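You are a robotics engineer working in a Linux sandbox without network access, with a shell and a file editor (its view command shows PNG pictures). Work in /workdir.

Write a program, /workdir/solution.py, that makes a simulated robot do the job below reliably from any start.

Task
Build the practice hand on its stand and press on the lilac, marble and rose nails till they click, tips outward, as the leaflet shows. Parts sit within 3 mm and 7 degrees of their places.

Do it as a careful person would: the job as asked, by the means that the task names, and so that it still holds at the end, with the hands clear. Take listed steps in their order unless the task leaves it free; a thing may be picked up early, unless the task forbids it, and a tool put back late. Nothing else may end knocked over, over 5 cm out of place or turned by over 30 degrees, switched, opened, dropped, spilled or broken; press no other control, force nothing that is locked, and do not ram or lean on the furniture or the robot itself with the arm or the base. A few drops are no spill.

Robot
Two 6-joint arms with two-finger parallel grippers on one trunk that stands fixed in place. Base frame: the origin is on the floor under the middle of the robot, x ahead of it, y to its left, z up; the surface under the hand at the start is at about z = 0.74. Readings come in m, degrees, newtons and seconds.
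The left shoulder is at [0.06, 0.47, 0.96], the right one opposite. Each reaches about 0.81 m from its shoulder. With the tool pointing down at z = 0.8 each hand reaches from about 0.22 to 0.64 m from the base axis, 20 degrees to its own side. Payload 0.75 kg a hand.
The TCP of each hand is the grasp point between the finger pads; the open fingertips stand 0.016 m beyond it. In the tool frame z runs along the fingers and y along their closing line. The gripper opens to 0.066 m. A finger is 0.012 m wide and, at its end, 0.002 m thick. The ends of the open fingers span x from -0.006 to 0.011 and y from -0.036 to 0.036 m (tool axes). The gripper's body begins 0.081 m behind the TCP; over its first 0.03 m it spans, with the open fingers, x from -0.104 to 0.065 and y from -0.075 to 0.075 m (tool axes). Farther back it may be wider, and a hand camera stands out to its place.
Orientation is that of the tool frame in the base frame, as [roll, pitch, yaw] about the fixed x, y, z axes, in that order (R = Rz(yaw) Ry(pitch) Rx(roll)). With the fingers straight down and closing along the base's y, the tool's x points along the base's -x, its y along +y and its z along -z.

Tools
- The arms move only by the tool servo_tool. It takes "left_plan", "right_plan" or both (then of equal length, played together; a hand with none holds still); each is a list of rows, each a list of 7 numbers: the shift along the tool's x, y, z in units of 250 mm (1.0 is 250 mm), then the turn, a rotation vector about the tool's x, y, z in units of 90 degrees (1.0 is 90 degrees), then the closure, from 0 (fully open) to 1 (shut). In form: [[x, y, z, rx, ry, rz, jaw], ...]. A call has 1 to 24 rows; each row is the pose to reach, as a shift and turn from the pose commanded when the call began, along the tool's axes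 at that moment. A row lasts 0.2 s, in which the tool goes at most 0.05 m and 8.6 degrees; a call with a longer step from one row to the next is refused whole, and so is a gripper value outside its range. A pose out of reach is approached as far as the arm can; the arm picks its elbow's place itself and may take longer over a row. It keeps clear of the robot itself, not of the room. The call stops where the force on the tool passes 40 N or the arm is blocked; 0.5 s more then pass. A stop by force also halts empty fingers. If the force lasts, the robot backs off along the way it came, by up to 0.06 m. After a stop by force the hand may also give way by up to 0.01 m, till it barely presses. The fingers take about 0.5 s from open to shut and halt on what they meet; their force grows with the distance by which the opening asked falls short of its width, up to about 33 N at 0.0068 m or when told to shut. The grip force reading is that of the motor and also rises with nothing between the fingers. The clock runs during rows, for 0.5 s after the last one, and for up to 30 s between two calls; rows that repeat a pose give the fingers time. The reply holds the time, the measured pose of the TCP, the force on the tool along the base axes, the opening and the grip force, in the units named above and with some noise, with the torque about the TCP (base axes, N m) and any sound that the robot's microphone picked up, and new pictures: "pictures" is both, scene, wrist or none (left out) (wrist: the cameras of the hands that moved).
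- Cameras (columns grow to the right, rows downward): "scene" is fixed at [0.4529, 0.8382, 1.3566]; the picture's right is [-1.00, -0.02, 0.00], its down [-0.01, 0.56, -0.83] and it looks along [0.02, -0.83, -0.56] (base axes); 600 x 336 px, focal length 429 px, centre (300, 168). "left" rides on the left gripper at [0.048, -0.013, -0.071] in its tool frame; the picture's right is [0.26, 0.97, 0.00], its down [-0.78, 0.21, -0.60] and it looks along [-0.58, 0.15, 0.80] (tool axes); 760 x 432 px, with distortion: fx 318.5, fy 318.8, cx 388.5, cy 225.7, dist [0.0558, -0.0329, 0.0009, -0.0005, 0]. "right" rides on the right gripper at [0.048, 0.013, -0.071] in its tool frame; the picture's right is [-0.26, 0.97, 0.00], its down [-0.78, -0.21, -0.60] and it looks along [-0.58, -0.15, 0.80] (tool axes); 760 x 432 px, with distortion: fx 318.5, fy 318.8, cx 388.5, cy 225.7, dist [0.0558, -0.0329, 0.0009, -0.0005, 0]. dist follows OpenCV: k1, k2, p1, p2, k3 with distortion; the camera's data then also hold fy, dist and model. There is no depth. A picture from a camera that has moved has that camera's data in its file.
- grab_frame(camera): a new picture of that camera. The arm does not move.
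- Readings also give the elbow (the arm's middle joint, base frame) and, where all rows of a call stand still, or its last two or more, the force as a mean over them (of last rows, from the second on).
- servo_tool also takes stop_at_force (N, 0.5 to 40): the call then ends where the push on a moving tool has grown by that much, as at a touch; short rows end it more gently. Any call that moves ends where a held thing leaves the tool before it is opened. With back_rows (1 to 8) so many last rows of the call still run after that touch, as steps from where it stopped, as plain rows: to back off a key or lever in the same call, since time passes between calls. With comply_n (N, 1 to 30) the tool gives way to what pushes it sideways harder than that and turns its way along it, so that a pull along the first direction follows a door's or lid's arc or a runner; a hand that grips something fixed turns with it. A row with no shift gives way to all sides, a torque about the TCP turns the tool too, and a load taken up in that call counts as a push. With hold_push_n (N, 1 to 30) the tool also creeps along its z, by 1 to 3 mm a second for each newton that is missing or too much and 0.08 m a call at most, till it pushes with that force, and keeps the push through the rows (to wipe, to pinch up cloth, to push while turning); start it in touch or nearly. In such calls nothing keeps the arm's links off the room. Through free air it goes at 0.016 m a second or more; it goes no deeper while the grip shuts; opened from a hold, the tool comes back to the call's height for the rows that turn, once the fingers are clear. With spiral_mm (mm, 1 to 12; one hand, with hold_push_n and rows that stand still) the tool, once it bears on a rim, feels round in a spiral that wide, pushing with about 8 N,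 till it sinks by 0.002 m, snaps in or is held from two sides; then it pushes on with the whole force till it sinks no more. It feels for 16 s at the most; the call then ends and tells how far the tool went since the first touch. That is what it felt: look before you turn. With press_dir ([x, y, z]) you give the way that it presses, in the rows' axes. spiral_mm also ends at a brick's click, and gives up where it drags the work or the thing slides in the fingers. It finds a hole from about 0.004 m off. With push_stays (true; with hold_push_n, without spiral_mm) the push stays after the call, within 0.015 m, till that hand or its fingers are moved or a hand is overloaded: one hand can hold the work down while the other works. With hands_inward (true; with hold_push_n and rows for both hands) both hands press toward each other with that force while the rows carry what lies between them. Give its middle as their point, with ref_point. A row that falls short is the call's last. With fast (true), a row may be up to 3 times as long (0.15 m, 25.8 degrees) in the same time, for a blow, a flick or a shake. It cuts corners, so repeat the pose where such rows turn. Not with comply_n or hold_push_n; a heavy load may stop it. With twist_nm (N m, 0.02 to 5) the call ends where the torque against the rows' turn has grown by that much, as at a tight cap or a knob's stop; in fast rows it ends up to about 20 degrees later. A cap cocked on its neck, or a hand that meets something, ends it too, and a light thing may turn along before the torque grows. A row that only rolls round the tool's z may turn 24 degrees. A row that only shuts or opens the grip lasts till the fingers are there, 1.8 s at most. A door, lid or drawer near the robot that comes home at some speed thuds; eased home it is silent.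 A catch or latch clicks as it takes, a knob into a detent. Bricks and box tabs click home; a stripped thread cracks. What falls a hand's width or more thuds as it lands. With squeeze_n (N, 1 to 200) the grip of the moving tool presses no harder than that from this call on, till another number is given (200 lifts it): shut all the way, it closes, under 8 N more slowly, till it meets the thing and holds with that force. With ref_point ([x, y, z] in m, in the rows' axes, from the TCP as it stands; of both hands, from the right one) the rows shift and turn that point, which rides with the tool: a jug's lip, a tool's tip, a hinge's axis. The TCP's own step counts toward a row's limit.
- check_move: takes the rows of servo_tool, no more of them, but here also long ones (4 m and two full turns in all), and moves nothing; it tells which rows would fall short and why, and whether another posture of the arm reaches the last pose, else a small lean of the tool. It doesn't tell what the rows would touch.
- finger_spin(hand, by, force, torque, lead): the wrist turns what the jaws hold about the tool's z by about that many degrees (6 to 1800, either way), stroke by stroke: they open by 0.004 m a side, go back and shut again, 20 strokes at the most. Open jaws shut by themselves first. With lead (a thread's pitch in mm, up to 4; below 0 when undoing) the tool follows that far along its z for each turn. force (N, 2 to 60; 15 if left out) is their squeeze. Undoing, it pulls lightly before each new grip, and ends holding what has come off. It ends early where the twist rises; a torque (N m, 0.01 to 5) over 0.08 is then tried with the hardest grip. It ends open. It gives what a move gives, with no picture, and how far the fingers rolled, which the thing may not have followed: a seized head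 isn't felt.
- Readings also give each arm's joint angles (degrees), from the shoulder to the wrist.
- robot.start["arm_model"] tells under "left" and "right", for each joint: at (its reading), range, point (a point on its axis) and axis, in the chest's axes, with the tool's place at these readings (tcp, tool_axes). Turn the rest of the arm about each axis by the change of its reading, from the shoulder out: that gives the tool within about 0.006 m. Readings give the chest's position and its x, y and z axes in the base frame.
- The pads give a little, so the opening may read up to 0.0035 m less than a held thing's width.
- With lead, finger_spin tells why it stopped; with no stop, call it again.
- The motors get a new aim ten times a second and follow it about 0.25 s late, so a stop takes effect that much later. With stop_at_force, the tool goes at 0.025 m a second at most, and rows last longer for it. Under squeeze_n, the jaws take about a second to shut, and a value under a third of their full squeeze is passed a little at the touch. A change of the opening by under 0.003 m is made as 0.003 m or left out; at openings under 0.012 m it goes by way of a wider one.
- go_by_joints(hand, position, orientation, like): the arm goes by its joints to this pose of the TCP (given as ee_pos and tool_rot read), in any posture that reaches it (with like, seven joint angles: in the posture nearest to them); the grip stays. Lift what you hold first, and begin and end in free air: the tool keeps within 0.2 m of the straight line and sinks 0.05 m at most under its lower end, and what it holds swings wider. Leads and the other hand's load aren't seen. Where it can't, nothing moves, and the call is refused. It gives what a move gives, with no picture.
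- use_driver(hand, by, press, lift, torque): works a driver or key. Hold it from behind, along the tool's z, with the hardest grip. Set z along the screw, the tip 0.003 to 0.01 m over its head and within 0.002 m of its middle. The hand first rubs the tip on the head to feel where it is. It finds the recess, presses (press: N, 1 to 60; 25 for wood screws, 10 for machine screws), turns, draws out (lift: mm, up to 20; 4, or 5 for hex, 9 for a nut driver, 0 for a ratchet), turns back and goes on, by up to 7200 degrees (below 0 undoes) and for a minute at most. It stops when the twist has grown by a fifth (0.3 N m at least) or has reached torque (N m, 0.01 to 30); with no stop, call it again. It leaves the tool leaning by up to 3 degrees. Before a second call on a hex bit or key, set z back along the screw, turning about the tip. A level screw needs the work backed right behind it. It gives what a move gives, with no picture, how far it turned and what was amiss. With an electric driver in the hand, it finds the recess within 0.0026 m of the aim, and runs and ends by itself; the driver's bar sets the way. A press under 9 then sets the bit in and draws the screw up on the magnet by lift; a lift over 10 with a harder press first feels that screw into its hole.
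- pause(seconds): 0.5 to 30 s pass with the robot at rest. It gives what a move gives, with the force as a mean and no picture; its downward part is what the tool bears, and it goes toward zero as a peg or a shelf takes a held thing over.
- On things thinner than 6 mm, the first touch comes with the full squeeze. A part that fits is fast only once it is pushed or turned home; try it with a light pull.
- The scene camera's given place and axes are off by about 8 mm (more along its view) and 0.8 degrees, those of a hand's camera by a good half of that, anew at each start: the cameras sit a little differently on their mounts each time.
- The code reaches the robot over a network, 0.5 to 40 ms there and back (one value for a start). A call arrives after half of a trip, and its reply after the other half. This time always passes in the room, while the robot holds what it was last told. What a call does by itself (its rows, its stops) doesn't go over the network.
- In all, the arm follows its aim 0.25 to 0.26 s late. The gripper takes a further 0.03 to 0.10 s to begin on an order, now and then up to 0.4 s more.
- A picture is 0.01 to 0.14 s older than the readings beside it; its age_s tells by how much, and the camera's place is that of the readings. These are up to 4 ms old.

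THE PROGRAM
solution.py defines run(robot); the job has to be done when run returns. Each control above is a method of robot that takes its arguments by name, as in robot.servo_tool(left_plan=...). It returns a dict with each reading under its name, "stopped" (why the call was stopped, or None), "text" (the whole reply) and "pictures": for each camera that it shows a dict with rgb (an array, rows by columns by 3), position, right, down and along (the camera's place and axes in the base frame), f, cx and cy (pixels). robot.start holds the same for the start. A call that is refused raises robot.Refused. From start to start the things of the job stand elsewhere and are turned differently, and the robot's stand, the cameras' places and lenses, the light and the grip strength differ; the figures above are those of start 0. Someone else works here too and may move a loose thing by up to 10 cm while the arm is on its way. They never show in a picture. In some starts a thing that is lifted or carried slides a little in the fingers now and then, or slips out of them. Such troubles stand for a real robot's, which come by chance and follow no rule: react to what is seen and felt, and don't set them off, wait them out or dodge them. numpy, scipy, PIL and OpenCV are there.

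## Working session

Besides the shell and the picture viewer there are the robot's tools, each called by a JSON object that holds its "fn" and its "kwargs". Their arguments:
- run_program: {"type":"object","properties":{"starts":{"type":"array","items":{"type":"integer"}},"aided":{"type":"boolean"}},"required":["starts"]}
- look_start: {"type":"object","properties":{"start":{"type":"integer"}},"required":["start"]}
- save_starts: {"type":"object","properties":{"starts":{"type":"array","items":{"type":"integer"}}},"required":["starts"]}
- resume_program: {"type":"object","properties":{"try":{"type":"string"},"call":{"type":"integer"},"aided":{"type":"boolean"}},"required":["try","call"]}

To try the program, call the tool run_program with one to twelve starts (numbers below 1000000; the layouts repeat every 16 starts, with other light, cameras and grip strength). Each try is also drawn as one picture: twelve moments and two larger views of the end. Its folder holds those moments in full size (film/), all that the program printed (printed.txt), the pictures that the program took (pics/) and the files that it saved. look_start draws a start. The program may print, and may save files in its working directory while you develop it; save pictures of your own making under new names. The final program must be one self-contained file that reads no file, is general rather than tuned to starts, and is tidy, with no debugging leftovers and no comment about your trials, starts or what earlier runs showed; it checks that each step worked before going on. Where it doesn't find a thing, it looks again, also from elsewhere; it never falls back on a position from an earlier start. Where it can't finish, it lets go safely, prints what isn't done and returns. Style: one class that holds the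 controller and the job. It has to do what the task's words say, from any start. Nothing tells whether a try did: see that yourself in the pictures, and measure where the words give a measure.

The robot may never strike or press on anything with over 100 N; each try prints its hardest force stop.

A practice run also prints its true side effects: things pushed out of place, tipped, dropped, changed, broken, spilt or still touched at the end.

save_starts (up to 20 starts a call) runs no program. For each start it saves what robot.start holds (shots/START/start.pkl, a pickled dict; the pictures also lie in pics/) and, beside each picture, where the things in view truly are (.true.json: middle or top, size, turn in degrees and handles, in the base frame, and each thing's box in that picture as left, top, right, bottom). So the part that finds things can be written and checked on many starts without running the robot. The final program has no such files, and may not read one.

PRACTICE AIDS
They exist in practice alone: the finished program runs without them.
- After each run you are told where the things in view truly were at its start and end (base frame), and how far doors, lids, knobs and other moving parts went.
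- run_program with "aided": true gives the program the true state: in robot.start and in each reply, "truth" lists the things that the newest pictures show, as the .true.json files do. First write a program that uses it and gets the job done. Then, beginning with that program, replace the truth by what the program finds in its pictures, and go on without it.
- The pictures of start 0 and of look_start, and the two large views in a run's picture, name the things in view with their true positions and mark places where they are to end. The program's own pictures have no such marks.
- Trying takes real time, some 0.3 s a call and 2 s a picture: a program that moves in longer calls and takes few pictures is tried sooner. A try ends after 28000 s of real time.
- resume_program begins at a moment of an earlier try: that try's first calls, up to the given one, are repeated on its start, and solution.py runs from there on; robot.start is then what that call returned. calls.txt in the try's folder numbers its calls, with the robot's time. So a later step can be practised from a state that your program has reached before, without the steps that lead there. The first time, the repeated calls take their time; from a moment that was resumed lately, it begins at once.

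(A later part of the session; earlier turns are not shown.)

```bash
cd /workdir && cat src/e_see.py; cat dv.py
```

```text
    # ------------------------------------------------------------ knowing where things are
    # One Kalman filter holds the errors of both arms and cameras and the pose of each thing in its parent's frame.

    def forget_play(self, arm, kept):
        """The local part of an arm's error changes as the arm moves."""
        slots = arm.slots[15:21]
        arm.errors[15:21] *= kept
        self.doubt[slots] *= kept
        self.doubt[:, slots] *= kept
        self.doubt[slots, slots] += (1 - kept ** 2) * WOBBLE ** 2

    def trace(self, item):
        """Pose of an arm's tool or of a thing, and how the filter's state twists it."""
        A = np.zeros((6, len(self.doubt)))
        if item is None:
            return np.eye(4), A
        if item is self.left or item is self.right:
            A[:, item.slots] = self.error_basis(*self.chain(item, item.q))
            return self.tool(item), A
        if item.T is None:
            raise Setback(f'the {item.kind.name} is lost from sight')
        T, A = self.trace(item.parent)
        A = adjoint(inv(item.T)) @ A
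        A[:, item.slots] += np.eye(6)
        return T @ item.T, A

    def where(self, thing):
        return self.trace(thing)[0]

    def middle(self, thing):
        return apply(self.where(thing), thing.kind.body.centre)

    def trace_camera(self, arm):
        T, A = self.trace(arm)
        mount = arm.mount @ from_twist(arm.errors[21:])
        A = adjoint(inv(mount)) @ A
        A[:, arm.slots[21:]] += np.eye(6)
        return T @ mount, A

    def correct(self, A, H, pull, noise):
        """Takes in evidence (information H, pull) about the twists A @ state, which also have their own noise."""
        gain = self.doubt @ A.T @ inv(np.eye(len(H)) + H @ (A @ self.doubt @ A.T + noise))
        step = gain @ pull
        self.doubt -= gain @ H @ A @ self.doubt
        self.doubt = (self.doubt + self.doubt.T) / 2
        for arm in self.arms:
            arm.errors += step[arm.slots]
        for thing in self.known():
            thing.T = thing.T @ from_twist(step[thing.slots])

    def family(self, parent):
        """All things that move with a thing or an arm, or with None all those on the table."""
        children = [thing for thing in self.things if thing.T is not None and thing.parent is parent]
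        return [member for child in children for member in (child, *self.family(child))]

    def known(self):
        return self.family(None) + self.family(self.left) + self.family(self.right)

    def lose(self, thing):
        thing.last = self.middle(thing)
        thing.T = thing.parent = None

    def loosen(self, thing, deviations, frame=None):
        """Allows for the thing having been moved, about its middle or about a frame given in its own."""
        about = adjoint(pose(thing.kind.body.centre) if frame is None else frame)
        self.doubt[np.ix_(thing.slots, thing.slots)] += about * deviations ** 2 @ about.T

    def declare(self, thing, T, deviations, parent=None, frame=None):
        """Starts afresh on where a thing is."""
        thing.T, thing.parent = T, parent
        self.doubt[thing.slots] = self.doubt[:, thing.slots] = 0
        self.loosen(thing, deviations, frame)

    def hand_over(self, thing, parent):
        """From now on the thing moves with this parent."""
        (T, A), (base, B) = self.trace(thing), self.trace(parent)
        thing.T, thing.parent = inv(base) @ T, parent
        change = np.eye(len(self.doubt))
        change[thing.slots] = A - adjoint(inv(thing.T)) @ B
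        self.doubt = change @ self.doubt @ change.T

    def rest(self, thing):
        """If a thing seems to lie flat on the table, a board, the stand or a post, takes that as exact."""
        T, A = self.trace(thing)
        A = (np.kron(np.eye(2), T[:3, :3]) @ A)[2:5]
        noise = np.diag([0.25 * MM, 0.5 * DEG, 0.5 * DEG]) ** 2
        doubt = A @ self.doubt @ A.T + noise
        tilt = np.cross(T[:3, 2], (0, 0, 1))[:2]
        heights = list(thing.kind.lies)
        if self.stand.T is not None and self.room(pose((*self.middle(thing)[:2], TABLE))[None, :3, 3], [(STAND.body, self.stand.T)]) < 10:
            heights.append(heights[1] + 10)
        gaps = [np.r_[TABLE + height * MM - T[2, 3], tilt] for height in heights]
        odds = np.array([gap @ solve(doubt, gap) for gap in gaps])
        if T[2, 2] > 0.9 and odds.min() < 25 and np.sum(odds < max(odds.min() + 6, odds.min() ** 2 / 3)) == 1:
            self.correct(A, inv(noise), solve(noise, gaps[odds.argmin()]), 0)

    # ------------------------------------------------------------ seeing

    def snap(self, arm):
        reply = self.send(arm, [arm.aim], pictures='wrist')
        return self.view_of(arm, reply['pictures'].get(arm.name) or self.robot.grab_frame(camera=arm.name)['pictures'][arm.name])

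    def view_of(self, arm, picture):
        arm.tint = arm.tint or camera_tint(picture['rgb'])
        view = develop(picture, arm.tint)
        view.arm, view.q, view.width = arm, arm.q, arm.width
        return view

    def jaws_in(self, camera, shapes, arms):
        return [(shapes[side], inv(camera) @ self.tool(arm) @ shift(y=side * arm.width / 2))
                for arm in arms for side in (1, -1)]

    def scene(self, camera, things):
        """The jaws and these things in a camera's frame."""
        return self.jaws_in(camera, JAW_COVERS, self.arms) + [(thing.kind.body, inv(camera) @ self.where(thing)) for thing in things]

    def calibrate_camera(self, view):
        """Finds how the camera sits on its hand from the outline of the jaws."""
        arm = view.arm
        camera, camera_A = self.trace_camera(arm)
        tool, tool_A = self.trace(arm)
        jaws = self.jaws_in(camera, JAWS, [arm])
        A = np.vstack([adjoint(inv(T)) @ (adjoint(inv(camera) @ tool) @ tool_A - camera_A) for _, T in jaws])
        noise = np.diag(np.tile(spread(0.05, 0.05), 2) ** 2)
        fit = align(view, jaws, [], A @ self.doubt @ A.T + noise)
        if fit.hits.min() > 0.5:
            self.correct(A, fit.H, fit.pull, noise)

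    def match(self, view, things, widely=False):
        """Fits things to a picture, from where they are believed to be."""
        camera, camera_A = self.trace_camera(view.arm)
        traced = [self.trace(thing) for thing in things]
        bodies = [(thing.kind.body, inv(camera) @ T) for thing, (T, _) in zip(things, traced)]
        A = np.vstack([own - adjoint(inv(T)) @ camera_A for (_, own), (_, T) in zip(traced, bodies)])
        noise = np.diag(np.tile(MODEL_SPREAD, len(things)) ** 2)
        others = [thing for thing in self.known() if not any(thing is one for one in things)]
        fit = align(view, bodies, self.scene(camera, others), A @ self.doubt @ A.T + noise, widely)
        fit.evidence, fit.widely = (A, fit.H, fit.pull, noise), widely
        return fit

    def observe(self, view):
        """Refines all that is known by a picture; notes for each thing whether it was there (None: not in view)."""
        camera = self.trace_camera(view.arm)[0]
        scene = self.scene(camera, self.known())
        in_view = []
        for thing, (body, T) in zip(self.known(), scene[4:]):
            thing.seen = None
            if len(outline(view, body, T, scene).J) >= 15:
                in_view.append(thing)
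        things = in_view
        while things:
            fit = self.match(view, things)
            if fit.score < 0.7:
                wide = self.match(view, things, True)
                fit = wide if wide.score > fit.score + 0.05 else fit
            for thing, hit, rim in zip(things, fit.hits, fit.rims):
                thing.hit, thing.shown, thing.seen = hit, rim.shown, bool(hit > 0.4)
                thing.trust = max(thing.trust, hit * (rim.shown > 0.8))
            if all(thing.seen for thing in things):
                self.correct(*fit.evidence)
                break
            things = [thing for thing in things if thing.seen]
        for thing in in_view:
            if thing.hit < 0.55 and thing.shown > 0.25 and not any(arm.load is thing for arm in self.arms):
                self.follow_nudge(view, thing)
        for thing in in_view:
            if thing.T is not None and thing.parent is None and thing is not self.stand and not self.family(thing):
                if not thing.seen and thing.shown > 0.6 or self.is_double(thing):
                    self.lose(thing)

    def follow_nudge(self, view, thing):
        """Tries whether a thing that fits its picture badly has been pushed a little."""
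        before = self.doubt.copy()
        self.loosen(thing, spread((2.5, 2.5, 0.3), (0.3, 0.3, 3)))
        fit = self.match(view, [thing], True)
        if fit.hits[0] > max(thing.hit + 0.12, 0.55):
            self.correct(*fit.evidence)
            thing.hit, thing.seen = fit.hits[0], True
        else:
            self.doubt = before

    def is_double(self, thing):
        """Whether a thing is believed to lie where a like thing, which fits better, is."""
        middles = apply(self.where(thing), thing.kind.body.middles)
        return any(other is not thing and other.kind.group == thing.kind.group and other.seen and other.hit >= thing.hit
                   and distance_to(other.kind.body, apply(inv(self.where(other)), middles)) < -MM for other in self.known())

    def look(self, arm):
        view = self.snap(arm)
        if arm.load:
            self.follow_load(view)
        self.observe(view)
        self.discover(view)
        return view

    def try_pose(self, view, thing, kind, T, deviations, parent=None, frame=None):
        """How well a picture bears out that a thing is of this kind and at about this pose; changes nothing."""
        kept = thing.kind, thing.T, thing.parent, self.doubt.copy()
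        thing.kind = kind
        self.declare(thing, T, deviations, parent, frame)
        fit = max((self.match(view, [thing, *self.family(thing)], widely) for widely in {False, kind is STAND}), key=SCORE)
        rim = fit.rims[0]
        score = np.mean([hit for hit, own in zip(fit.hits, fit.rims) if len(own.J) > 15]) if len(rim.J) > 15 else 0
        if kind is STAND and score and len(fit.rims) == 1:
            marks = rim.tone == GREY
            found = nearest_edge(*find_edges(view, rim, 4), np.zeros(len(marks)), 2.0)[1][marks]
            score = min(score, 0.2 + found.sum() / max(len(found), 20))
        middle = apply(self.where(thing) @ from_twist(fit.twists[0]), kind.body.centre)
        thing.kind, thing.T, thing.parent, self.doubt = kept
        return Bag(score=score, shown=rim.shown, T=T, fitted=T @ from_twist(fit.twists[0]), kind=kind, middle=middle,
                   view=view, widely=fit.widely)

    def try_variants(self, view, thing, kind):
        """Tries a loose thing as one of this kind, as it is believed to lie and in the poses that look much alike."""
        T = thing.T @ pose(thing.kind.body.centre - kind.body.centre)
        return [self.try_pose(view, thing, kind, T @ variant, kind.doubt / 2) for variant in (np.eye(4), *kind.variants)]

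    def try_instead(self, view, thing, hit, poses, play, frame=None):
        """Takes the best of some other poses for a thing if a picture clearly prefers it."""
        best = max((self.try_pose(view, thing, thing.kind, T, play, thing.parent, frame) for T in poses), key=SCORE)
        if best.score > max(hit + 0.08, 0.58):
            self.declare(thing, best.fitted, play / 2, thing.parent, frame)
            thing.hit, thing.seen = best.score, True

    def follow_load(self, view):
        """Allows for a held thing having slid or swung between the pads."""
        thing = view.arm.load
        pads, play = inv(thing.T) @ TIP, spread((3, 0.4, 3), (1, 6, 1))
        self.loosen(thing, play / (6 if thing.kind.group == 'nail' else 3), pads)
        hit = self.match(view, [thing]).hits[0]
        if hit < max(thing.hit - 0.06, 0.45):
            slides = [shift(x=x) @ TIP @ spin('y', swing) @ inv(TIP) for x, swing in product((0, 7, -7), (0, 15, -15))]
            self.try_instead(view, thing, hit, [slide @ thing.T for slide in slides], play, pads)

    def look_at_seat(self, arm, step):
        """Looks at a part that has been let go on its seat, where a nail may have swung round."""
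        view, thing = self.look(arm), step.thing
        if step.kind.group == 'nail' and thing.seen is not None and thing.hit < 0.62:
            turns = [thing.T @ spin('z', yaw) for yaw in range(-80, 81, 20)]
            self.try_instead(view, thing, thing.hit, turns, spread((3, 3, 1), (3, 3, 8)))

    def discover(self, view):
        """Looks in a picture for things that have not been found; like things compete for each place."""
        for group in GROUPS:
            members = [thing for thing in self.things if thing.kind.group == group]
            spare = next((thing for thing in members if thing.T is None), None)
            if spare is None or self.leaflet is None and spare is not self.stand:
                continue
            camera = self.trace_camera(view.arm)[0]
            scene = self.scene(camera, [thing for thing in self.known() if thing is not self.stand])
            trials = []
            for kind in kinds_like(spare.kind):
                for T in candidates(view, camera, scene, kind, len(members) + 1, self.leaflet):
                    variants = [np.eye(4)] + (kind.variants if group != 'finger' else [])
                    *others, best = sorted((self.try_pose(view, spare, kind, T @ variant, kind.doubt) for variant in variants), key=SCORE)
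                    if kind is not STAND or best.score > others[-1].score + 0.1:
                        trials.append(best)
            taken = [self.middle(thing) for thing in self.known() if thing.kind.group == group]
            for trial in sorted(trials, key=SCORE, reverse=True):
                sight = (trial.middle - camera[:3, 3]) / norm(trial.middle - camera[:3, 3])
                if trial.score > 0.5 and all(norm(np.cross(sight, other - trial.middle)) > 0.014 for other in taken):
                    taken.append(trial.middle)
                    if trial.shown > (0.9 if len(members) > 1 else 0.4):
                        self.adopt(trial)

    def trust_in(self, thing):
        """How sure it is that a thing is what it is taken for: 1 once identified, else how well it has fitted a picture."""
        return -1 if thing.T is None else thing.trust

    def adopt(self, trial):
        """Gives a place to a lost thing of the kind seen there, or to one that has fitted its own place worse."""
        loose = [thing for thing in self.things if thing.kind is trial.kind and thing.parent is None]
        thing = min(loose, key=self.trust_in, default=None)
        if thing and self.trust_in(thing) < trial.score - 0.06:
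            self.declare(thing, trial.T, thing.kind.doubt)
            self.correct(*self.match(trial.view, [thing, *self.family(thing)], trial.widely).evidence)
            thing.seen, thing.hit, thing.trust, thing.shown = True, trial.score, trial.score, trial.shown
            if thing is self.stand and self.leaflet is None:
                self.leaflet = thing.T[:2, 3] + (0.12, 0.03)

    def map_table(self, views):
        """Finds the table's front edge and the boards on it."""
        grid = 0.003
        xs, ys = np.arange(0.14, 0.66, grid), np.arange(-0.42, 0.48, grid)
        floor = np.stack(np.broadcast_arrays(xs[:, None], ys, TABLE + 0.002), -1)
        votes = 0
        for view in views:
            mount = view.arm.mount @ from_twist(view.arm.errors[21:])
            camera = self.true_chain(view.arm, view.q)[0] @ mount
            jaws = [(JAW_COVERS[side], inv(mount) @ shift(y=side * view.width / 2)) for side in (1, -1)]
            votes = votes + floor_votes(view, camera, jaws + [(body, inv(camera) @ T) for body, T in self.obstacles()], floor)
        ends = votes[0].sum(1) * (xs < 0.42)
        self.table_edge = xs[ends >= 0.6 * ends.max()].max()
        patches = cv2.morphologyEx(np.uint8((votes[1] > 0) & (xs[:, None] > self.table_edge)), cv2.MORPH_OPEN, np.ones((3, 3)))
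        for contour in cv2.findContours(patches, cv2.RETR_EXTERNAL, cv2.CHAIN_APPROX_SIMPLE)[0]:
            corners = (cv2.boxPoints(cv2.minAreaRect(contour))[:, ::-1] * grid + (xs[0], ys[0])) / MM
            if cv2.contourArea(contour) * grid ** 2 > 0.005:
                self.fixtures.append((shape((prism(corners, TABLE / MM, TABLE / MM + 6), BOARD)), np.eye(4)))
"""Dev helpers on top of job.py"""
import os;os.environ.setdefault('OPENBLAS_NUM_THREADS','1')
import sys,pickle,time,glob,json,re
sys.path.insert(0,'/workdir')
from job import *
import job
np.set_printoptions(precision=1,suppress=True,linewidth=170)
MD=np.array([1000]*3+[57.3]*3)
NAMES={'stand':'hand stand','cradle bar':'purple cradle bar','palm':'practice palm','long finger':'long practice finger','medium finger':'medium practice finger','short finger':'short practice finger','thumb':'practice thumb'}
def truth_of(s):
    T={}
    for f in glob.glob(f'/workdir/shots/{s%16}/pics/*.true.json'):
        for t in json.load(open(f))['things']: T[t['name']+str(t['centre'])]=t
    return list(T.values())
def compare(b,truth):
    o=[]
    for t in b.things:
        if t.T is None: o.append(t.kind.name+' LOST');continue
        T=b.where(t);c=apply(T,t.kind.body.centre);c_=[x for x in truth if x['name']==NAMES.get(t.kind.name,t.kind.name)]
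        if not c_: continue
        x=min(c_,key=lambda x:norm(c-x['centre']));d=(c-x['centre'])*1e3;per=180 if t.kind.group=='board' else 360
        o.append('%s %.0f,%.0f,%.0f|%.0f|t%.0f/%d'%(t.kind.name[:6],*d,(heading(T)-x['yaw']+per/2)%per-per/2,np.degrees(np.arccos(T[2,2])),x['tilt']))
    return '  '.join(o)
def overlay(b,view,sc=1,crop=None,gap=2.5,tag=''):
    cam=b.trace_camera(view.arm)[0];scene=b.scene(cam,b.known())
    im=np.clip(view.rgb,0,255).astype(np.uint8);x0,y0,x1,y1=crop or (0,0,760,432)
    im=cv2.warpAffine(im,np.array([[1/sc,0,x0+.5/sc-.5],[0,1/sc,y0+.5/sc-.5]]),(int((x1-x0)*sc),int((y1-y0)*sc)),flags=cv2.INTER_CUBIC|cv2.WARP_INVERSE_MAP)
    jaws=b.jaws_in(cam,JAWS,[view.arm])
    for k,(body,T) in enumerate(scene[4:]+jaws):
        n=len(scene)-4;r=outline(view,body,T,scene if k<n else jaws,gap/min(sc,1.5)*1.3)
        col=(0,255,255) if k>=n else (0,255,0) if getattr(b.known()[k],'seen',None) is not False else (255,0,0)
        for q in np.round((r.pixels-[x0,y0]+.5)*sc-.5).astype(int):
            if 0<=q[0]<im.shape[1] and 0<=q[1]<im.shape[0]: im[q[1]:q[1]+1+(sc>2),q[0]:q[0]+1+(sc>2)]=col
    im=np.ascontiguousarray(im[::-1,::-1]);cv2.putText(im,tag,(3,12),0,.45,(255,255,0),1,cv2.LINE_AA);return im
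def grid(ims,n,fn='/workdir/v/a.png'):
    ims=list(ims)
    while len(ims)%n: ims.append(np.zeros_like(ims[0]))
    cv2.imwrite(fn,np.vstack([np.hstack(ims[i:i+n]) for i in range(0,len(ims),n)])[...,::-1])
def hits(b): return ' '.join('%s:%.2f/%.1f'%(t.kind.name[:4],t.hit,t.shown) for t in b.known() if getattr(t,'seen',None) is not None)
class Tap:
    limit=1400
    """Counts calls, keeps pictures."""
    def __init__(s,robot,n=0): s.r=robot;s.start=robot.start;s.Refused=robot.Refused;s.n=n;s.say=print
    def __getattr__(s,name):
        f=getattr(s.r,name)
        def g(**k):
            s.n+=1
            if s.n>s.limit: raise SystemExit('call limit')
            r=f(**k);extra=[l for l in r['text'].split('\n') if not re.match(r'(t:|(left|right)_[a-z_ ]+:|(left|right) joints allow|chest|truth|picture|stops so far: \d+, the hardest at \d+ N$|taken)',l)]
            if extra: getattr(s,'say')('   >>',' | '.join(extra)[:200])
            return r
        return g
import io,traceback
SHARED=list({id(k):k for k in KINDS}.values())+list(FITS.values())
class Pk(pickle.Pickler):
    def persistent_id(s,o): return next((i for i,k in enumerate(SHARED) if k is o),None) if isinstance(o,Bag) else None
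class Un(pickle.Unpickler):
    def persistent_load(s,i): return SHARED[i] if i<len(SHARED) else None
def dump(b):
    f=io.BytesIO();Pk(f).dump({k:v for k,v in b.__dict__.items() if k not in('robot','reply') and not callable(v)});return f.getvalue()
def undump(s,robot=None):
    b=HandBuilder.__new__(HandBuilder);b.__dict__.update(Un(io.BytesIO(s)).load());b.robot=robot;b.__dict__.setdefault('used',Counter())
    for name,kind,on,seat in STEPS: b.steps[name].seat=seat
    return b
def save(b,name,quiet=False):
    pickle.dump((b.robot.n,dump(b)),open(name+'.ck','wb'))
    if not quiet: print('checkpoint',name,b.robot.n)
def load(robot,path):
    n,s=pickle.load(open(glob.glob('/workdir/runs/'+path.replace('/','*/')+'.ck')[0],'rb'));b=undump(s,Tap(robot,n));b.reply=robot.start;return watch(b)
def watch(b):
    """Saves the state before each picture, for replay, and logs the main moves."""
    snap=b.snap
    def snap2(arm):
        v=snap(arm);v.n=b.robot.n;p=dict(b.reply['pictures'][arm.name]);p['rgb']=cv2.imencode('.png',p['rgb'])[1];pickle.dump((dump(b),arm.name,p,b.reply.get('truth')),open('s%04d.pkl'%v.n,'wb'));return v
    b.snap=snap2;log=open('log.txt','w');t0=time.time()
    def say(*a): print('%4d %4.0fs'%(b.robot.n,time.time()-t0),*a,file=log,flush=True)
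    b.say=b.robot.say=say
    send=b.send;calls=open('forces.pkl','wb')
    def send2(arm,aims,**k):
        a0,q0=arm.aim,arm.q
        try: return send(arm,aims,**k)
        finally:
            r=b.reply;pickle.dump(dict(n=b.robot.n,arm=arm.name,a0=a0,q0=q0,aims=aims,q=arm.q,f=r[arm.name+'_ft_force'],t=r[arm.name+'_torque'],w=arm.width,tool=b.tool(arm),stopped=r['stopped'],who=[f.name for f in traceback.extract_stack() if f.filename.endswith('job.py')]),calls);calls.flush()
    b.send=send2
    def wrap(name,before=None,after=None):
        f=getattr(b,name)
        def g(*a,**k):
            if before: before(*a,**k)
            try: r=f(*a,**k)
            except Setback as e:
                if not hasattr(e,'told'): e.told=1;say('  !! in',name,e)
                raise
            if after: after(r,*a,**k)
            return r
        setattr(b,name,g)
    def mis():
        st=getattr(b,'now',None);t=st and next((a.load for a in b.arms if a.load),st.thing)
        return ' | off %s'%b.misfit(b.steps[st.name],t) if t and t.T is not None and b.stand.T is not None and st.on and t.kind is st.kind and norm(b.misfit(st,t)[:3])<60 else ''
    def start(st):
        if not st.failures: save(b,st.name.replace(' ','_'),True)
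        b.now=st;say('== '+st.name,'failures',st.failures)
    wrap('install',start,lambda r,st:say('== DONE',st.name,b.misfit(st,st.thing)))
    wrap('look',after=lambda r,arm:say('  look',arm.name[0],hits(b),mis()))
    wrap('grasp',lambda t,p:say('grasp',t.kind.name,p.arm.name,'cost %.0f'%getattr(p,'cost',0),'lean %.0f'%np.degrees(np.arccos(-(b.where(t)@p.hold)[2,2])),'at',b.where(t)[:3,3]*1e3,'relay' if getattr(p,'put',None) is not None else ''),lambda r,t,p:say('  width',p.arm.width,tw(p.hold@t.T)))
    wrap('put_down',lambda a,T:say('put_down',(T@TIP)[:3,3]*1e3))
    wrap('align',after=lambda r,*a:say('  aligned',mis()))
    wrap('press',after=lambda r,arm,g,p,f:say('  press',arm.name[0],(apply(b.tool(arm),p)-apply(g,p))*1e3,np.array(b.reply[arm.name+'_ft_force'])))
    for n in('recover','review','hold_palm','let_go','set_aside','present','press_on','pass_over'): wrap(n,lambda *a,n=n,**k:say(n))
    wrap('slide_in',lambda st,a:st.failures or save(b,st.name.replace(' ','_')+'_held',True));wrap('lay_on',lambda st,a:st.failures or save(b,st.name.replace(' ','_')+'_held',True))
    wrap('identify',lambda t:say('identify',t.kind.name),lambda r,t:say('  is',t.kind.name,t.T is not None));wrap('check',lambda *a:say('== check'),lambda r,*a:[say('   ',st.name,st.done and b.misfit(st,st.thing)) for st in b.work()]);wrap('fetch');wrap('best_stand_shift',after=lambda r:say('shift',r*1e3))
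    wrap('survey',after=lambda r:(save(b,'survey',True),say('edge %.3f'%b.table_edge,compare(b,truth_of(int(os.getcwd().split('start')[1]))))))
    return b
import os
def replay(path):
    s,h,p,tr=pickle.load(open(path,'rb'));b=undump(s);arm=getattr(b,h)
    if p['rgb'].ndim<3: p['rgb']=cv2.imdecode(p['rgb'],1)
    v=develop(p,arm.tint);v.arm=arm;v.truth=tr;return b,v
def tw(T): return to_twist(T)*MD
def sd(b,A): return np.sqrt(np.diag(A@b.doubt@A.T))*MD
def get(b,kind,k=0): return [t for t in b.things if t.kind is kind][k]
def forces(run):
    f=open(glob.glob('/workdir/runs/'+run+'*')[0]+'/forces.pkl','rb');o=[]
    while True:
        try: o.append(Bag(**pickle.load(f)))
        except Exception: return o
def from_picture(robot,run,n):
    """State at a picture of an earlier run."""
    s,h,p,tr=pickle.load(open(glob.glob('/workdir/runs/%s*'%run)[0]+'/s%04d.pkl'%n,'rb'));b=undump(s,Tap(robot,n));b.reply=robot.start;return watch(b)
def told(b,*names):
    tr=b.reply.get('truth') or []
    return ' '.join('%s %s y%.0f t%.0f;'%(t['name'][:6],np.array(t['centre'])*1e3,t['yaw'],t['tilt']) for t in tr if any(n in t['name'] for n in names))
_undump=undump
def undump(s,robot=None):
    b=_undump(s,robot)
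    if 'fixtures' not in b.__dict__: b.fixtures=[(x,np.eye(4)) for x in b.boards]
    return b

_undump2=undump
def undump(s,robot=None):
    b=_undump2(s,robot)
    for t in b.things:
        if not hasattr(t,'trust'): t.trust=t.best_hit
    return b
```

{"fn": "resume_program", "kwargs": {"try": "078_start119", "call": 662, "aided": true}}

```text
start 119: the program crashed; ended at 1624 s after 2 calls; force stops 0; side effects: hand nail middle is still touched; picture: runs/080_start119/film.png
truly, at the start (base frame, m): hand stand middle [0.456, 0.076, 0.759], turned -84.0 degrees; purple cradle bar middle [0.347, 0.28, 0.756], turned -87.0 degrees; practice palm middle [0.491, 0.284, 0.758], turned -37.0 degrees; long practice finger middle [0.364, -0.12, 0.754], turned 173.0 degrees; practice thumb middle [0.499, -0.067, 0.754], turned 107.0 degrees; medium practice finger middle [0.437, -0.17, 0.754], turned -90.0 degrees; short practice finger middle [0.445, -0.21, 0.754], turned -90.0 degrees; medium practice finger middle [0.434, -0.31, 0.75], turned -162.0 degrees; marble nail middle [0.322, -0.09, 0.76], turned -90.0 degrees; lilac nail middle [0.322, -0.13, 0.76], turned -90.0 degrees; rose nail middle [0.322, -0.17, 0.76], turned -90.0 degrees; marble nail middle [0.322, -0.21, 0.76], turned -90.0 degrees; lilac nail middle [0.322, -0.25, 0.76], turned -90.0 degrees; finger board middle [0.395, -0.17, 0.749], turned -90.0 degrees; palm board middle [0.425, 0.283, 0.743], turned -87.0 degrees; leaflet middle [0.748, 0.167, 0.873], turned -80.0 degrees
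truly, at the end (base frame, m): hand stand middle [0.456, 0.076, 0.759], turned -84.0 degrees; practice palm middle [0.483, 0.083, 0.776], turned -85.0 degrees; lilac nail middle [0.322, -0.13, 0.76], turned -90.0 degrees; rose nail middle [0.322, -0.17, 0.76], turned -90.0 degrees; marble nail middle [0.293, -0.035, 0.758], turned 178.0 degrees; lilac nail middle [0.322, -0.25, 0.76], turned -90.0 degrees; finger board middle [0.395, -0.17, 0.749], turned -90.0 degrees; palm board middle [0.425, 0.283, 0.743], turned -87.0 degrees
Traceback (most recent call last):
  File "solution.py", line 7, in run
    b.slacken(arm,6);show('slack')
                     ~~~~^^^^^^^^^
  File "solution.py", line 6, in show
    r=b.robot.grab_frame(camera='left');b.reply=dict(b.reply,truth=r['truth']);print(tag,'t %.1f w%.1f'%(r['t'],arm.width),'F%.1f'%b.reply['left_finger_force'],told(b,'marble'),'tip',(b.tool(arm)@TIP)[:3,3]*1e3)
                                                                                                         ~^^^^^
KeyError: 't'
```

```bash
cd /workdir && sed -i "s/r\['t'\]/b.reply['t']/" solution.py && cat src/d_arm.py | sed -n '95,254p' && python3 lg.py 078_start119 640 720 all | cut -c1-170
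```

```text
            arm.width = reply[arm.name + '_gripper_width'] / MM
            if arm.aim is None:
                arm.aim = arm.q + self.dead_band(arm, arm.q)[0]

    def send(self, arm, aims, **options):
        """Commands joint angles, one row each."""
        back = inv(self.chain(arm, arm.aim)[0])
        scale = np.repeat([0.25, np.pi / 2], 3)
        rows = [[*map(float, to_twist(back @ self.chain(arm, q)[0]) / scale), float(arm.jaw)] for q in aims]
        try:
            reply = self.robot.servo_tool(**{arm.name + '_plan': rows}, **options)
        except self.robot.Refused as refusal:
            raise Setback(f'a move was refused: {refusal}') from refusal
        self.take_readings(reply)
        arm.aim = arm.q if reply['stopped'] or 'out of reach' in reply['text'] else aims[-1]
        if arm.load and arm.jaw == 1 and (arm.width < 2 or 'left the tool' in (reply['stopped'] or '')):
            thing, arm.load = arm.load, None
            self.lose(thing)
            raise Setback(f'the {thing.kind.name} slipped out')
        if reply['stopped']:
            raise Setback(f'the {arm.name} hand was stopped')
        return reply

    def drive(self, arm, path):
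        """Runs through joint angles, adding to each command what friction takes from it; notes if it then bears on something."""
        self.relax(arm)
        before, way = arm.q, np.zeros(6)
        offset = arm.aim - arm.q - self.dead_band(arm, arm.q)[0]
        moved = np.abs(np.array(path) - arm.q).max(0) > 0.01 * DEG
        aims = []
        for q in path:
            way = np.where(np.abs(q - before) > 0.01 * DEG, np.sign(q - before), way)
            middle, half = self.dead_band(arm, q)
            if not aims:
                aims.append(arm.q + self.dead_band(arm, arm.q)[0] + offset + 0.8 * way * half)
            aims.append(q + middle + offset + way * half)
            before = q
        aims += [aims[-1]] * 2 + [before + middle + offset]
        aims = self.short_steps(arm, aims)
        while len(aims) > 24:
            self.send(arm, aims[:20])
            aims = aims[20:]
        push = self.send(arm, aims)[arm.name + '_ft_force'][2]
        if push > TOUCH:
            arm.push = push
        else:
            arm.aim = np.where(moved, arm.q + self.dead_band(arm, arm.q)[0], arm.aim)

    def short_steps(self, arm, aims):
        """Splits rows that would go farther than a row may."""
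        rows, last = [], arm.aim
        for q in aims:
            step = self.miss(self.chain(arm, last)[0], self.chain(arm, q)[0])
            n = int(max(norm(step[:3]) / 0.046, norm(step[3:]) / (8 * DEG))) + 1
            rows += [last + (q - last) * k / n for k in range(1, n + 1)]
            last = q
        return rows

    def straight(self, arm, q0, q1, step):
        """Joint angles along a straight line of the tool, in steps of so many millimetres."""
        T0, T1 = self.true_chain(arm, q0)[0], self.true_chain(arm, q1)[0]
        n = int(max(norm(T1[:3, 3] - T0[:3, 3]) / (step * MM), np.abs(q1 - q0).max() / (7 * DEG))) + 1
        path = []
        for share in np.arange(1, n) / n:
            q = q0 + (q1 - q0) * share
            T = self.true_chain(arm, q)[0]
            T[:3, 3] = T0[:3, 3] + (T1[:3, 3] - T0[:3, 3]) * share
            exact = self.joints_for(arm, T, q)
            path.append(q if exact is None else exact)
        return path + [q1]

    def move(self, arm, goal, step=6):
        """Moves the true tool straight to a pose."""
        q = self.joints_for(arm, goal, arm.q)
        if q is None:
            raise Setback('out of reach')
        self.drive(arm, self.straight(arm, arm.q, q, step))

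    def settle(self, arm, goal, point=(0, 0, 0), within=(0.5, 0.5, 1.0), frame=np.eye(3), tries=12):
        """Brings a point that rides with the tool to its place, to so many millimetres along the frame's axes.

        It goes no lower than where it touches something, and tells how far that is above the place (mm).
        """
        weight = 1 / spread(within, 1.5)
        turn = np.kron(np.eye(2), frame.T)
        raised = 0
        for _ in range(tries):
            if arm.push:
                self.relax(arm)
                raised = max(raised, (apply(self.tool(arm), point) - apply(goal, point))[2] / MM + 0.3)
            T, J = self.true_chain(arm, arm.q)
            error = self.miss(T, goal)
            error[:3] = apply(above(goal, raised), point) - apply(T, point)
            error = weight * (turn @ error)
            if np.abs(error).max() < 1:
                break
            J[:3] += np.cross(J[3:].T, T[:3, :3] @ point).T
            J = weight[:, None] * (turn @ J)
            options = []
            for count in range(1, 7):
                for chosen in map(list, combinations(range(6), count)):
                    step = np.zeros(6)
                    step[chosen] = np.linalg.lstsq(J[:, chosen], error, rcond=None)[0]
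                    options.append((norm(error - J @ step) ** 2 + norm(J[:, chosen] * JITTER[chosen]) ** 2, step))
            left, step = min(options, key=lambda option: option[0])
            if left > 0.9 * error @ error and np.abs(error).max() < 1.6:
                break
            self.drive(arm, [arm.q + step / max(1, np.abs(step).max() / (6 * DEG))])
        if norm(apply(above(goal, raised), point) - apply(self.tool(arm), point)) > 6 * MM:
            raise Setback(f'the {arm.name} hand does not get to its place')
        return raised

    def press(self, arm, goal, point, force):
        """Bears down by so many newtons more with a point that rides with the tool, keeping it over its place."""
        T, J = self.true_chain(arm, arm.q)
        level = self.joints_for(arm, above(goal, (apply(T, point) - apply(goal, point))[2] / MM), arm.q)
        step = np.zeros(6) if level is None else 0.5 * (level - arm.q)
        kick = 0.5 * self.dead_band(arm, arm.q)[1] * np.sign(step) * (np.abs(step) > 0.05 * DEG)
        step += J.T @ np.r_[0, 0, -1, np.cross(T[:3, :3] @ point, (0, 0, -1))] * force / STIFFNESS
        reply = self.send(arm, [arm.aim + step * k / 3 + kick for k in (1, 2, 3, 3, 3)] + [arm.aim + step])
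        arm.push = max(reply[arm.name + '_ft_force'][2], 1)

    def bear_down(self, arm, goal, force, till=lambda: False):
        """Lowers the fingertips over their place till they bear on something with this force, or till told."""
        point = lowest_corner(goal)
        for _ in range(6 + force // 3):
            if arm.push > force - 1.5 or till():
                break
            if (apply(goal, point) - apply(self.tool(arm), point))[2] > 8 * MM:
                raise Setback(f'the {arm.name} hand finds nothing to press on')
            self.press(arm, goal, point, np.clip(0.7 * (force - arm.push), 2, 3 if arm.push < 4 else 6))

    def relax(self, arm):
        """Takes a push off without moving."""
        if arm.push:
            arm.push, step = 0, arm.q + self.dead_band(arm, arm.q)[0] - arm.aim
            self.send(arm, self.short_steps(arm, [arm.aim + step * k / 4 for k in (1, 2, 3, 4)]))

    def set_jaws(self, arm, width):
        """Opens the jaws to so many millimetres; 0 grips."""
        jaw = float(np.clip(1 - width / 66, 0, 1))
        if jaw != arm.jaw:
            arm.jaw = jaw
            self.send(arm, [arm.aim], squeeze_n=200)
            if width == 0 or arm.width < min(width, 66) - 4:
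                self.send(arm, [arm.aim] * 2)
            if 10 < arm.width < min(width, 66) - 4:
                # jaws that are wedged between things would lift them
                self.set_jaws(arm, arm.width - 4)

    def slacken(self, arm, force):
        """Squeezes with no more than this force till the jaws are set anew."""
        self.send(arm, [arm.aim] * 4, squeeze_n=force)

    def release(self, arm, width):
        """Opens from a slack grip, as the pads would flick a light part away from a hard one."""
        arm.load = None
        with suppress(Setback):
            self.slacken(arm, 2)
        self.set_jaws(arm, width)
##### 078_start119
 640 1892s grasp marble nail left cost 8 lean 7 at [288.8 -36.2 740.6]
 645 1903s   look l stan:0.84/0.1 crad:0.67/0.1 long:0.79/0.1 marb:0.74/0.2 medi:0.83/0.4 thum:0.80/0.1 marb:0.87/1.0 lila:0.80/1.0 lila:0.68/1.0 rose:0.87/1.0
 647 1907s   look l stan:0.85/0.0 marb:0.86/1.0 lila:0.82/1.0 lila:0.69/1.0 rose:0.88/1.0
 651 1911s   look l stan:0.81/0.0 marb:0.84/1.0 lila:0.86/1.0 rose:0.85/1.0
 655 1915s   press l [1.6 0.8 2.6] [0.3 0.2 0.9]
 656 1916s   press l [-0.1  1.5  2. ] [-3.6  5.6  2.7]
 657 1917s   press l [0.  1.2 1.9] [ 0.7 -2.6  9.6]
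 660 1919s   width 12.6 [-0.   0.8 -2.7  0.2  0.   0. ]
 660 1920s present
 662 1924s   look l stan:0.83/0.0 lila:0.78/0.6 lila:0.86/0.7 rose:0.87/1.0 marb:0.86/0.7
 663 1926s    >> stopped in row 6 (left hand): the held thing left the tool; the commanded pose is now the measured one
 663 1926s   !! in present the marble nail slipped out
 663 1926s recover
 664 1927s review
 667 1932s   look l stan:0.86/0.6 crad:0.68/0.5 palm:0.63/0.5 long:0.72/0.7 marb:0.86/1.0 medi:0.82/0.7 medi:0.79/0.8 shor:0.68/0.8 thum:0.80/0.7
 667 1932s == ring nail failures 3
 669 1936s   look l stan:0.84/0.7 crad:0.59/0.6 palm:0.50/0.7 long:0.79/0.6 marb:0.84/0.8 medi:0.82/0.7 medi:0.77/0.7 shor:0.71/0.7 thum:0.79/0.7
 671 1942s   look l stan:0.84/0.5 crad:0.67/0.5 palm:0.13/0.2 long:0.78/0.4 marb:0.87/1.0 medi:0.85/0.7 medi:0.76/0.8 shor:0.69/0.7 thum:0.78/0.6
 675 1952s   look r stan:0.79/0.5 crad:0.67/0.3 palm:0.54/0.6 long:0.63/0.6 marb:0.19/0.6 medi:0.80/0.7 medi:0.84/0.3 thum:0.71/0.7 lila:0.88/1.0 rose:0.89/0.6
 677 1958s   look r stan:0.86/0.2 crad:0.52/0.3 palm:0.77/0.1 long:0.82/0.6 marb:0.47/0.8 medi:0.81/0.5 medi:0.82/0.6 shor:0.76/0.6
 679 1964s   look r stan:0.85/0.1 crad:0.72/0.2 palm:0.59/0.1 long:0.69/0.6 marb:0.14/0.9 medi:0.76/0.5 medi:0.86/0.4 lila:0.88/1.0 rose:0.87/1.0
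 683 1974s   look l stan:0.85/0.7 crad:0.54/0.6 palm:0.48/0.7 long:0.64/0.6 marb:0.63/0.6 medi:0.81/0.8 medi:0.83/0.8 shor:0.79/0.6 thum:0.75/0.7 lila:0.85/0.7 rose:0.88/
 686 1982s   look r stan:0.87/0.2 palm:0.85/0.2 thum:0.70/0.5 lila:0.85/1.0 lila:0.83/1.0 rose:0.75/1.0
 689 1989s   look l stan:0.87/0.7 crad:0.62/0.6 palm:0.70/0.6 long:0.81/0.6 medi:0.80/0.8 medi:0.85/0.7 shor:0.77/0.8 thum:0.76/0.7
 692 1997s   look r crad:0.62/0.2 palm:0.72/0.1 long:0.68/0.4 medi:0.64/0.6 medi:0.55/0.1 thum:0.64/0.4
 695 2004s   look l stan:0.87/0.2 crad:0.70/0.2 palm:0.40/0.6 shor:0.70/0.7
 698 2011s   look r lila:0.76/0.7 lila:0.81/1.0 rose:0.72/0.9
 701 2017s   look l stan:0.86/0.2 crad:0.52/0.5 palm:0.69/0.5 long:0.70/0.4 medi:0.74/0.6 medi:0.79/0.4 shor:0.79/0.7 thum:0.75/0.5
 703 2021s   look l stan:0.87/0.3 palm:0.71/0.5 thum:0.78/0.2
 707 2028s   look r
 709 2031s   look r stan:0.83/0.1 palm:0.87/0.2
 712 2038s   look l stan:0.87/0.3 palm:0.54/0.4
 715 2044s   look r
 718 2049s   look l
 720 2053s   look r lila:0.81/1.0 rose:0.81/0.6
```

{"fn": "resume_program", "kwargs": {"try": "078_start119", "call": 662, "aided": true}}

```text
start 119: the program ran to its end; ended at 1640 s after 13 calls; force stops 0; side effects: hand nail middle is still touched; picture: runs/081_start119/film.png
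truly, at the start (base frame, m): hand stand middle [0.456, 0.076, 0.759], turned -84.0 degrees; purple cradle bar middle [0.347, 0.28, 0.756], turned -87.0 degrees; practice palm middle [0.491, 0.284, 0.758], turned -37.0 degrees; long practice finger middle [0.364, -0.12, 0.754], turned 173.0 degrees; practice thumb middle [0.499, -0.067, 0.754], turned 107.0 degrees; medium practice finger middle [0.437, -0.17, 0.754], turned -90.0 degrees; short practice finger middle [0.445, -0.21, 0.754], turned -90.0 degrees; medium practice finger middle [0.434, -0.31, 0.75], turned -162.0 degrees; marble nail middle [0.322, -0.09, 0.76], turned -90.0 degrees; lilac nail middle [0.322, -0.13, 0.76], turned -90.0 degrees; rose nail middle [0.322, -0.17, 0.76], turned -90.0 degrees; marble nail middle [0.322, -0.21, 0.76], turned -90.0 degrees; lilac nail middle [0.322, -0.25, 0.76], turned -90.0 degrees; finger board middle [0.395, -0.17, 0.749], turned -90.0 degrees; palm board middle [0.425, 0.283, 0.743], turned -87.0 degrees; leaflet middle [0.748, 0.167, 0.873], turned -80.0 degrees
truly, at the end (base frame, m): hand stand middle [0.456, 0.076, 0.759], turned -84.0 degrees; purple cradle bar middle [0.39, 0.08, 0.76], turned -84.0 degrees; practice palm middle [0.483, 0.083, 0.776], turned -85.0 degrees; long practice finger middle [0.387, 0.064, 0.775], turned -76.0 degrees; medium practice finger middle [0.389, 0.093, 0.775], turned -90.0 degrees; short practice finger middle [0.401, 0.12, 0.775], turned -105.0 degrees; marble nail middle [0.341, 0.052, 0.78], turned -78.0 degrees; lilac nail middle [0.322, -0.13, 0.76], turned -90.0 degrees; rose nail middle [0.322, -0.17, 0.76], turned -90.0 degrees; marble nail middle [0.203, -0.016, 0.898], turned -115.0 degrees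; lilac nail middle [0.322, -0.25, 0.76], turned -90.0 degrees; finger board middle [0.395, -0.17, 0.749], turned -90.0 degrees; palm board middle [0.425, 0.283, 0.743], turned -87.0 degrees
slack t 1623.6 w13.2 F8.6 marble [293. -35. 758.] y178 t2; tip [289.1 -42.4 757.1]
moved t 1628.5 w13.2 F8.0 marble [341.  52. 780.] y-78 t0; marble [346.  95. 800.] y-90 t2; tip [349.   91.7 799.7]
moved t 1630.7 w13.2 F8.4 marble [341.  52. 780.] y-78 t0; marble [346.  92. 843.] y-91 t3; tip [349.2  89.3 842.9]
moved t 1633.1 w13.0 F7.6 marble [341.  52. 780.] y-78 t0; marble [346.  96. 800.] y-90 t0; tip [349.2  92.5 799.7]
moved t 1635.3 w13.0 F7.2 marble [341.  52. 780.] y-78 t0; marble [344.  92. 842.] y-91 t1; tip [347.6  88.9 842.1]
end t 1639.8 w13.0 F7.5 marble [341.  52. 780.] y-78 t0; marble [203. -16. 898.] y-115 t3; tip [203.5 -20.6 899.7]
```

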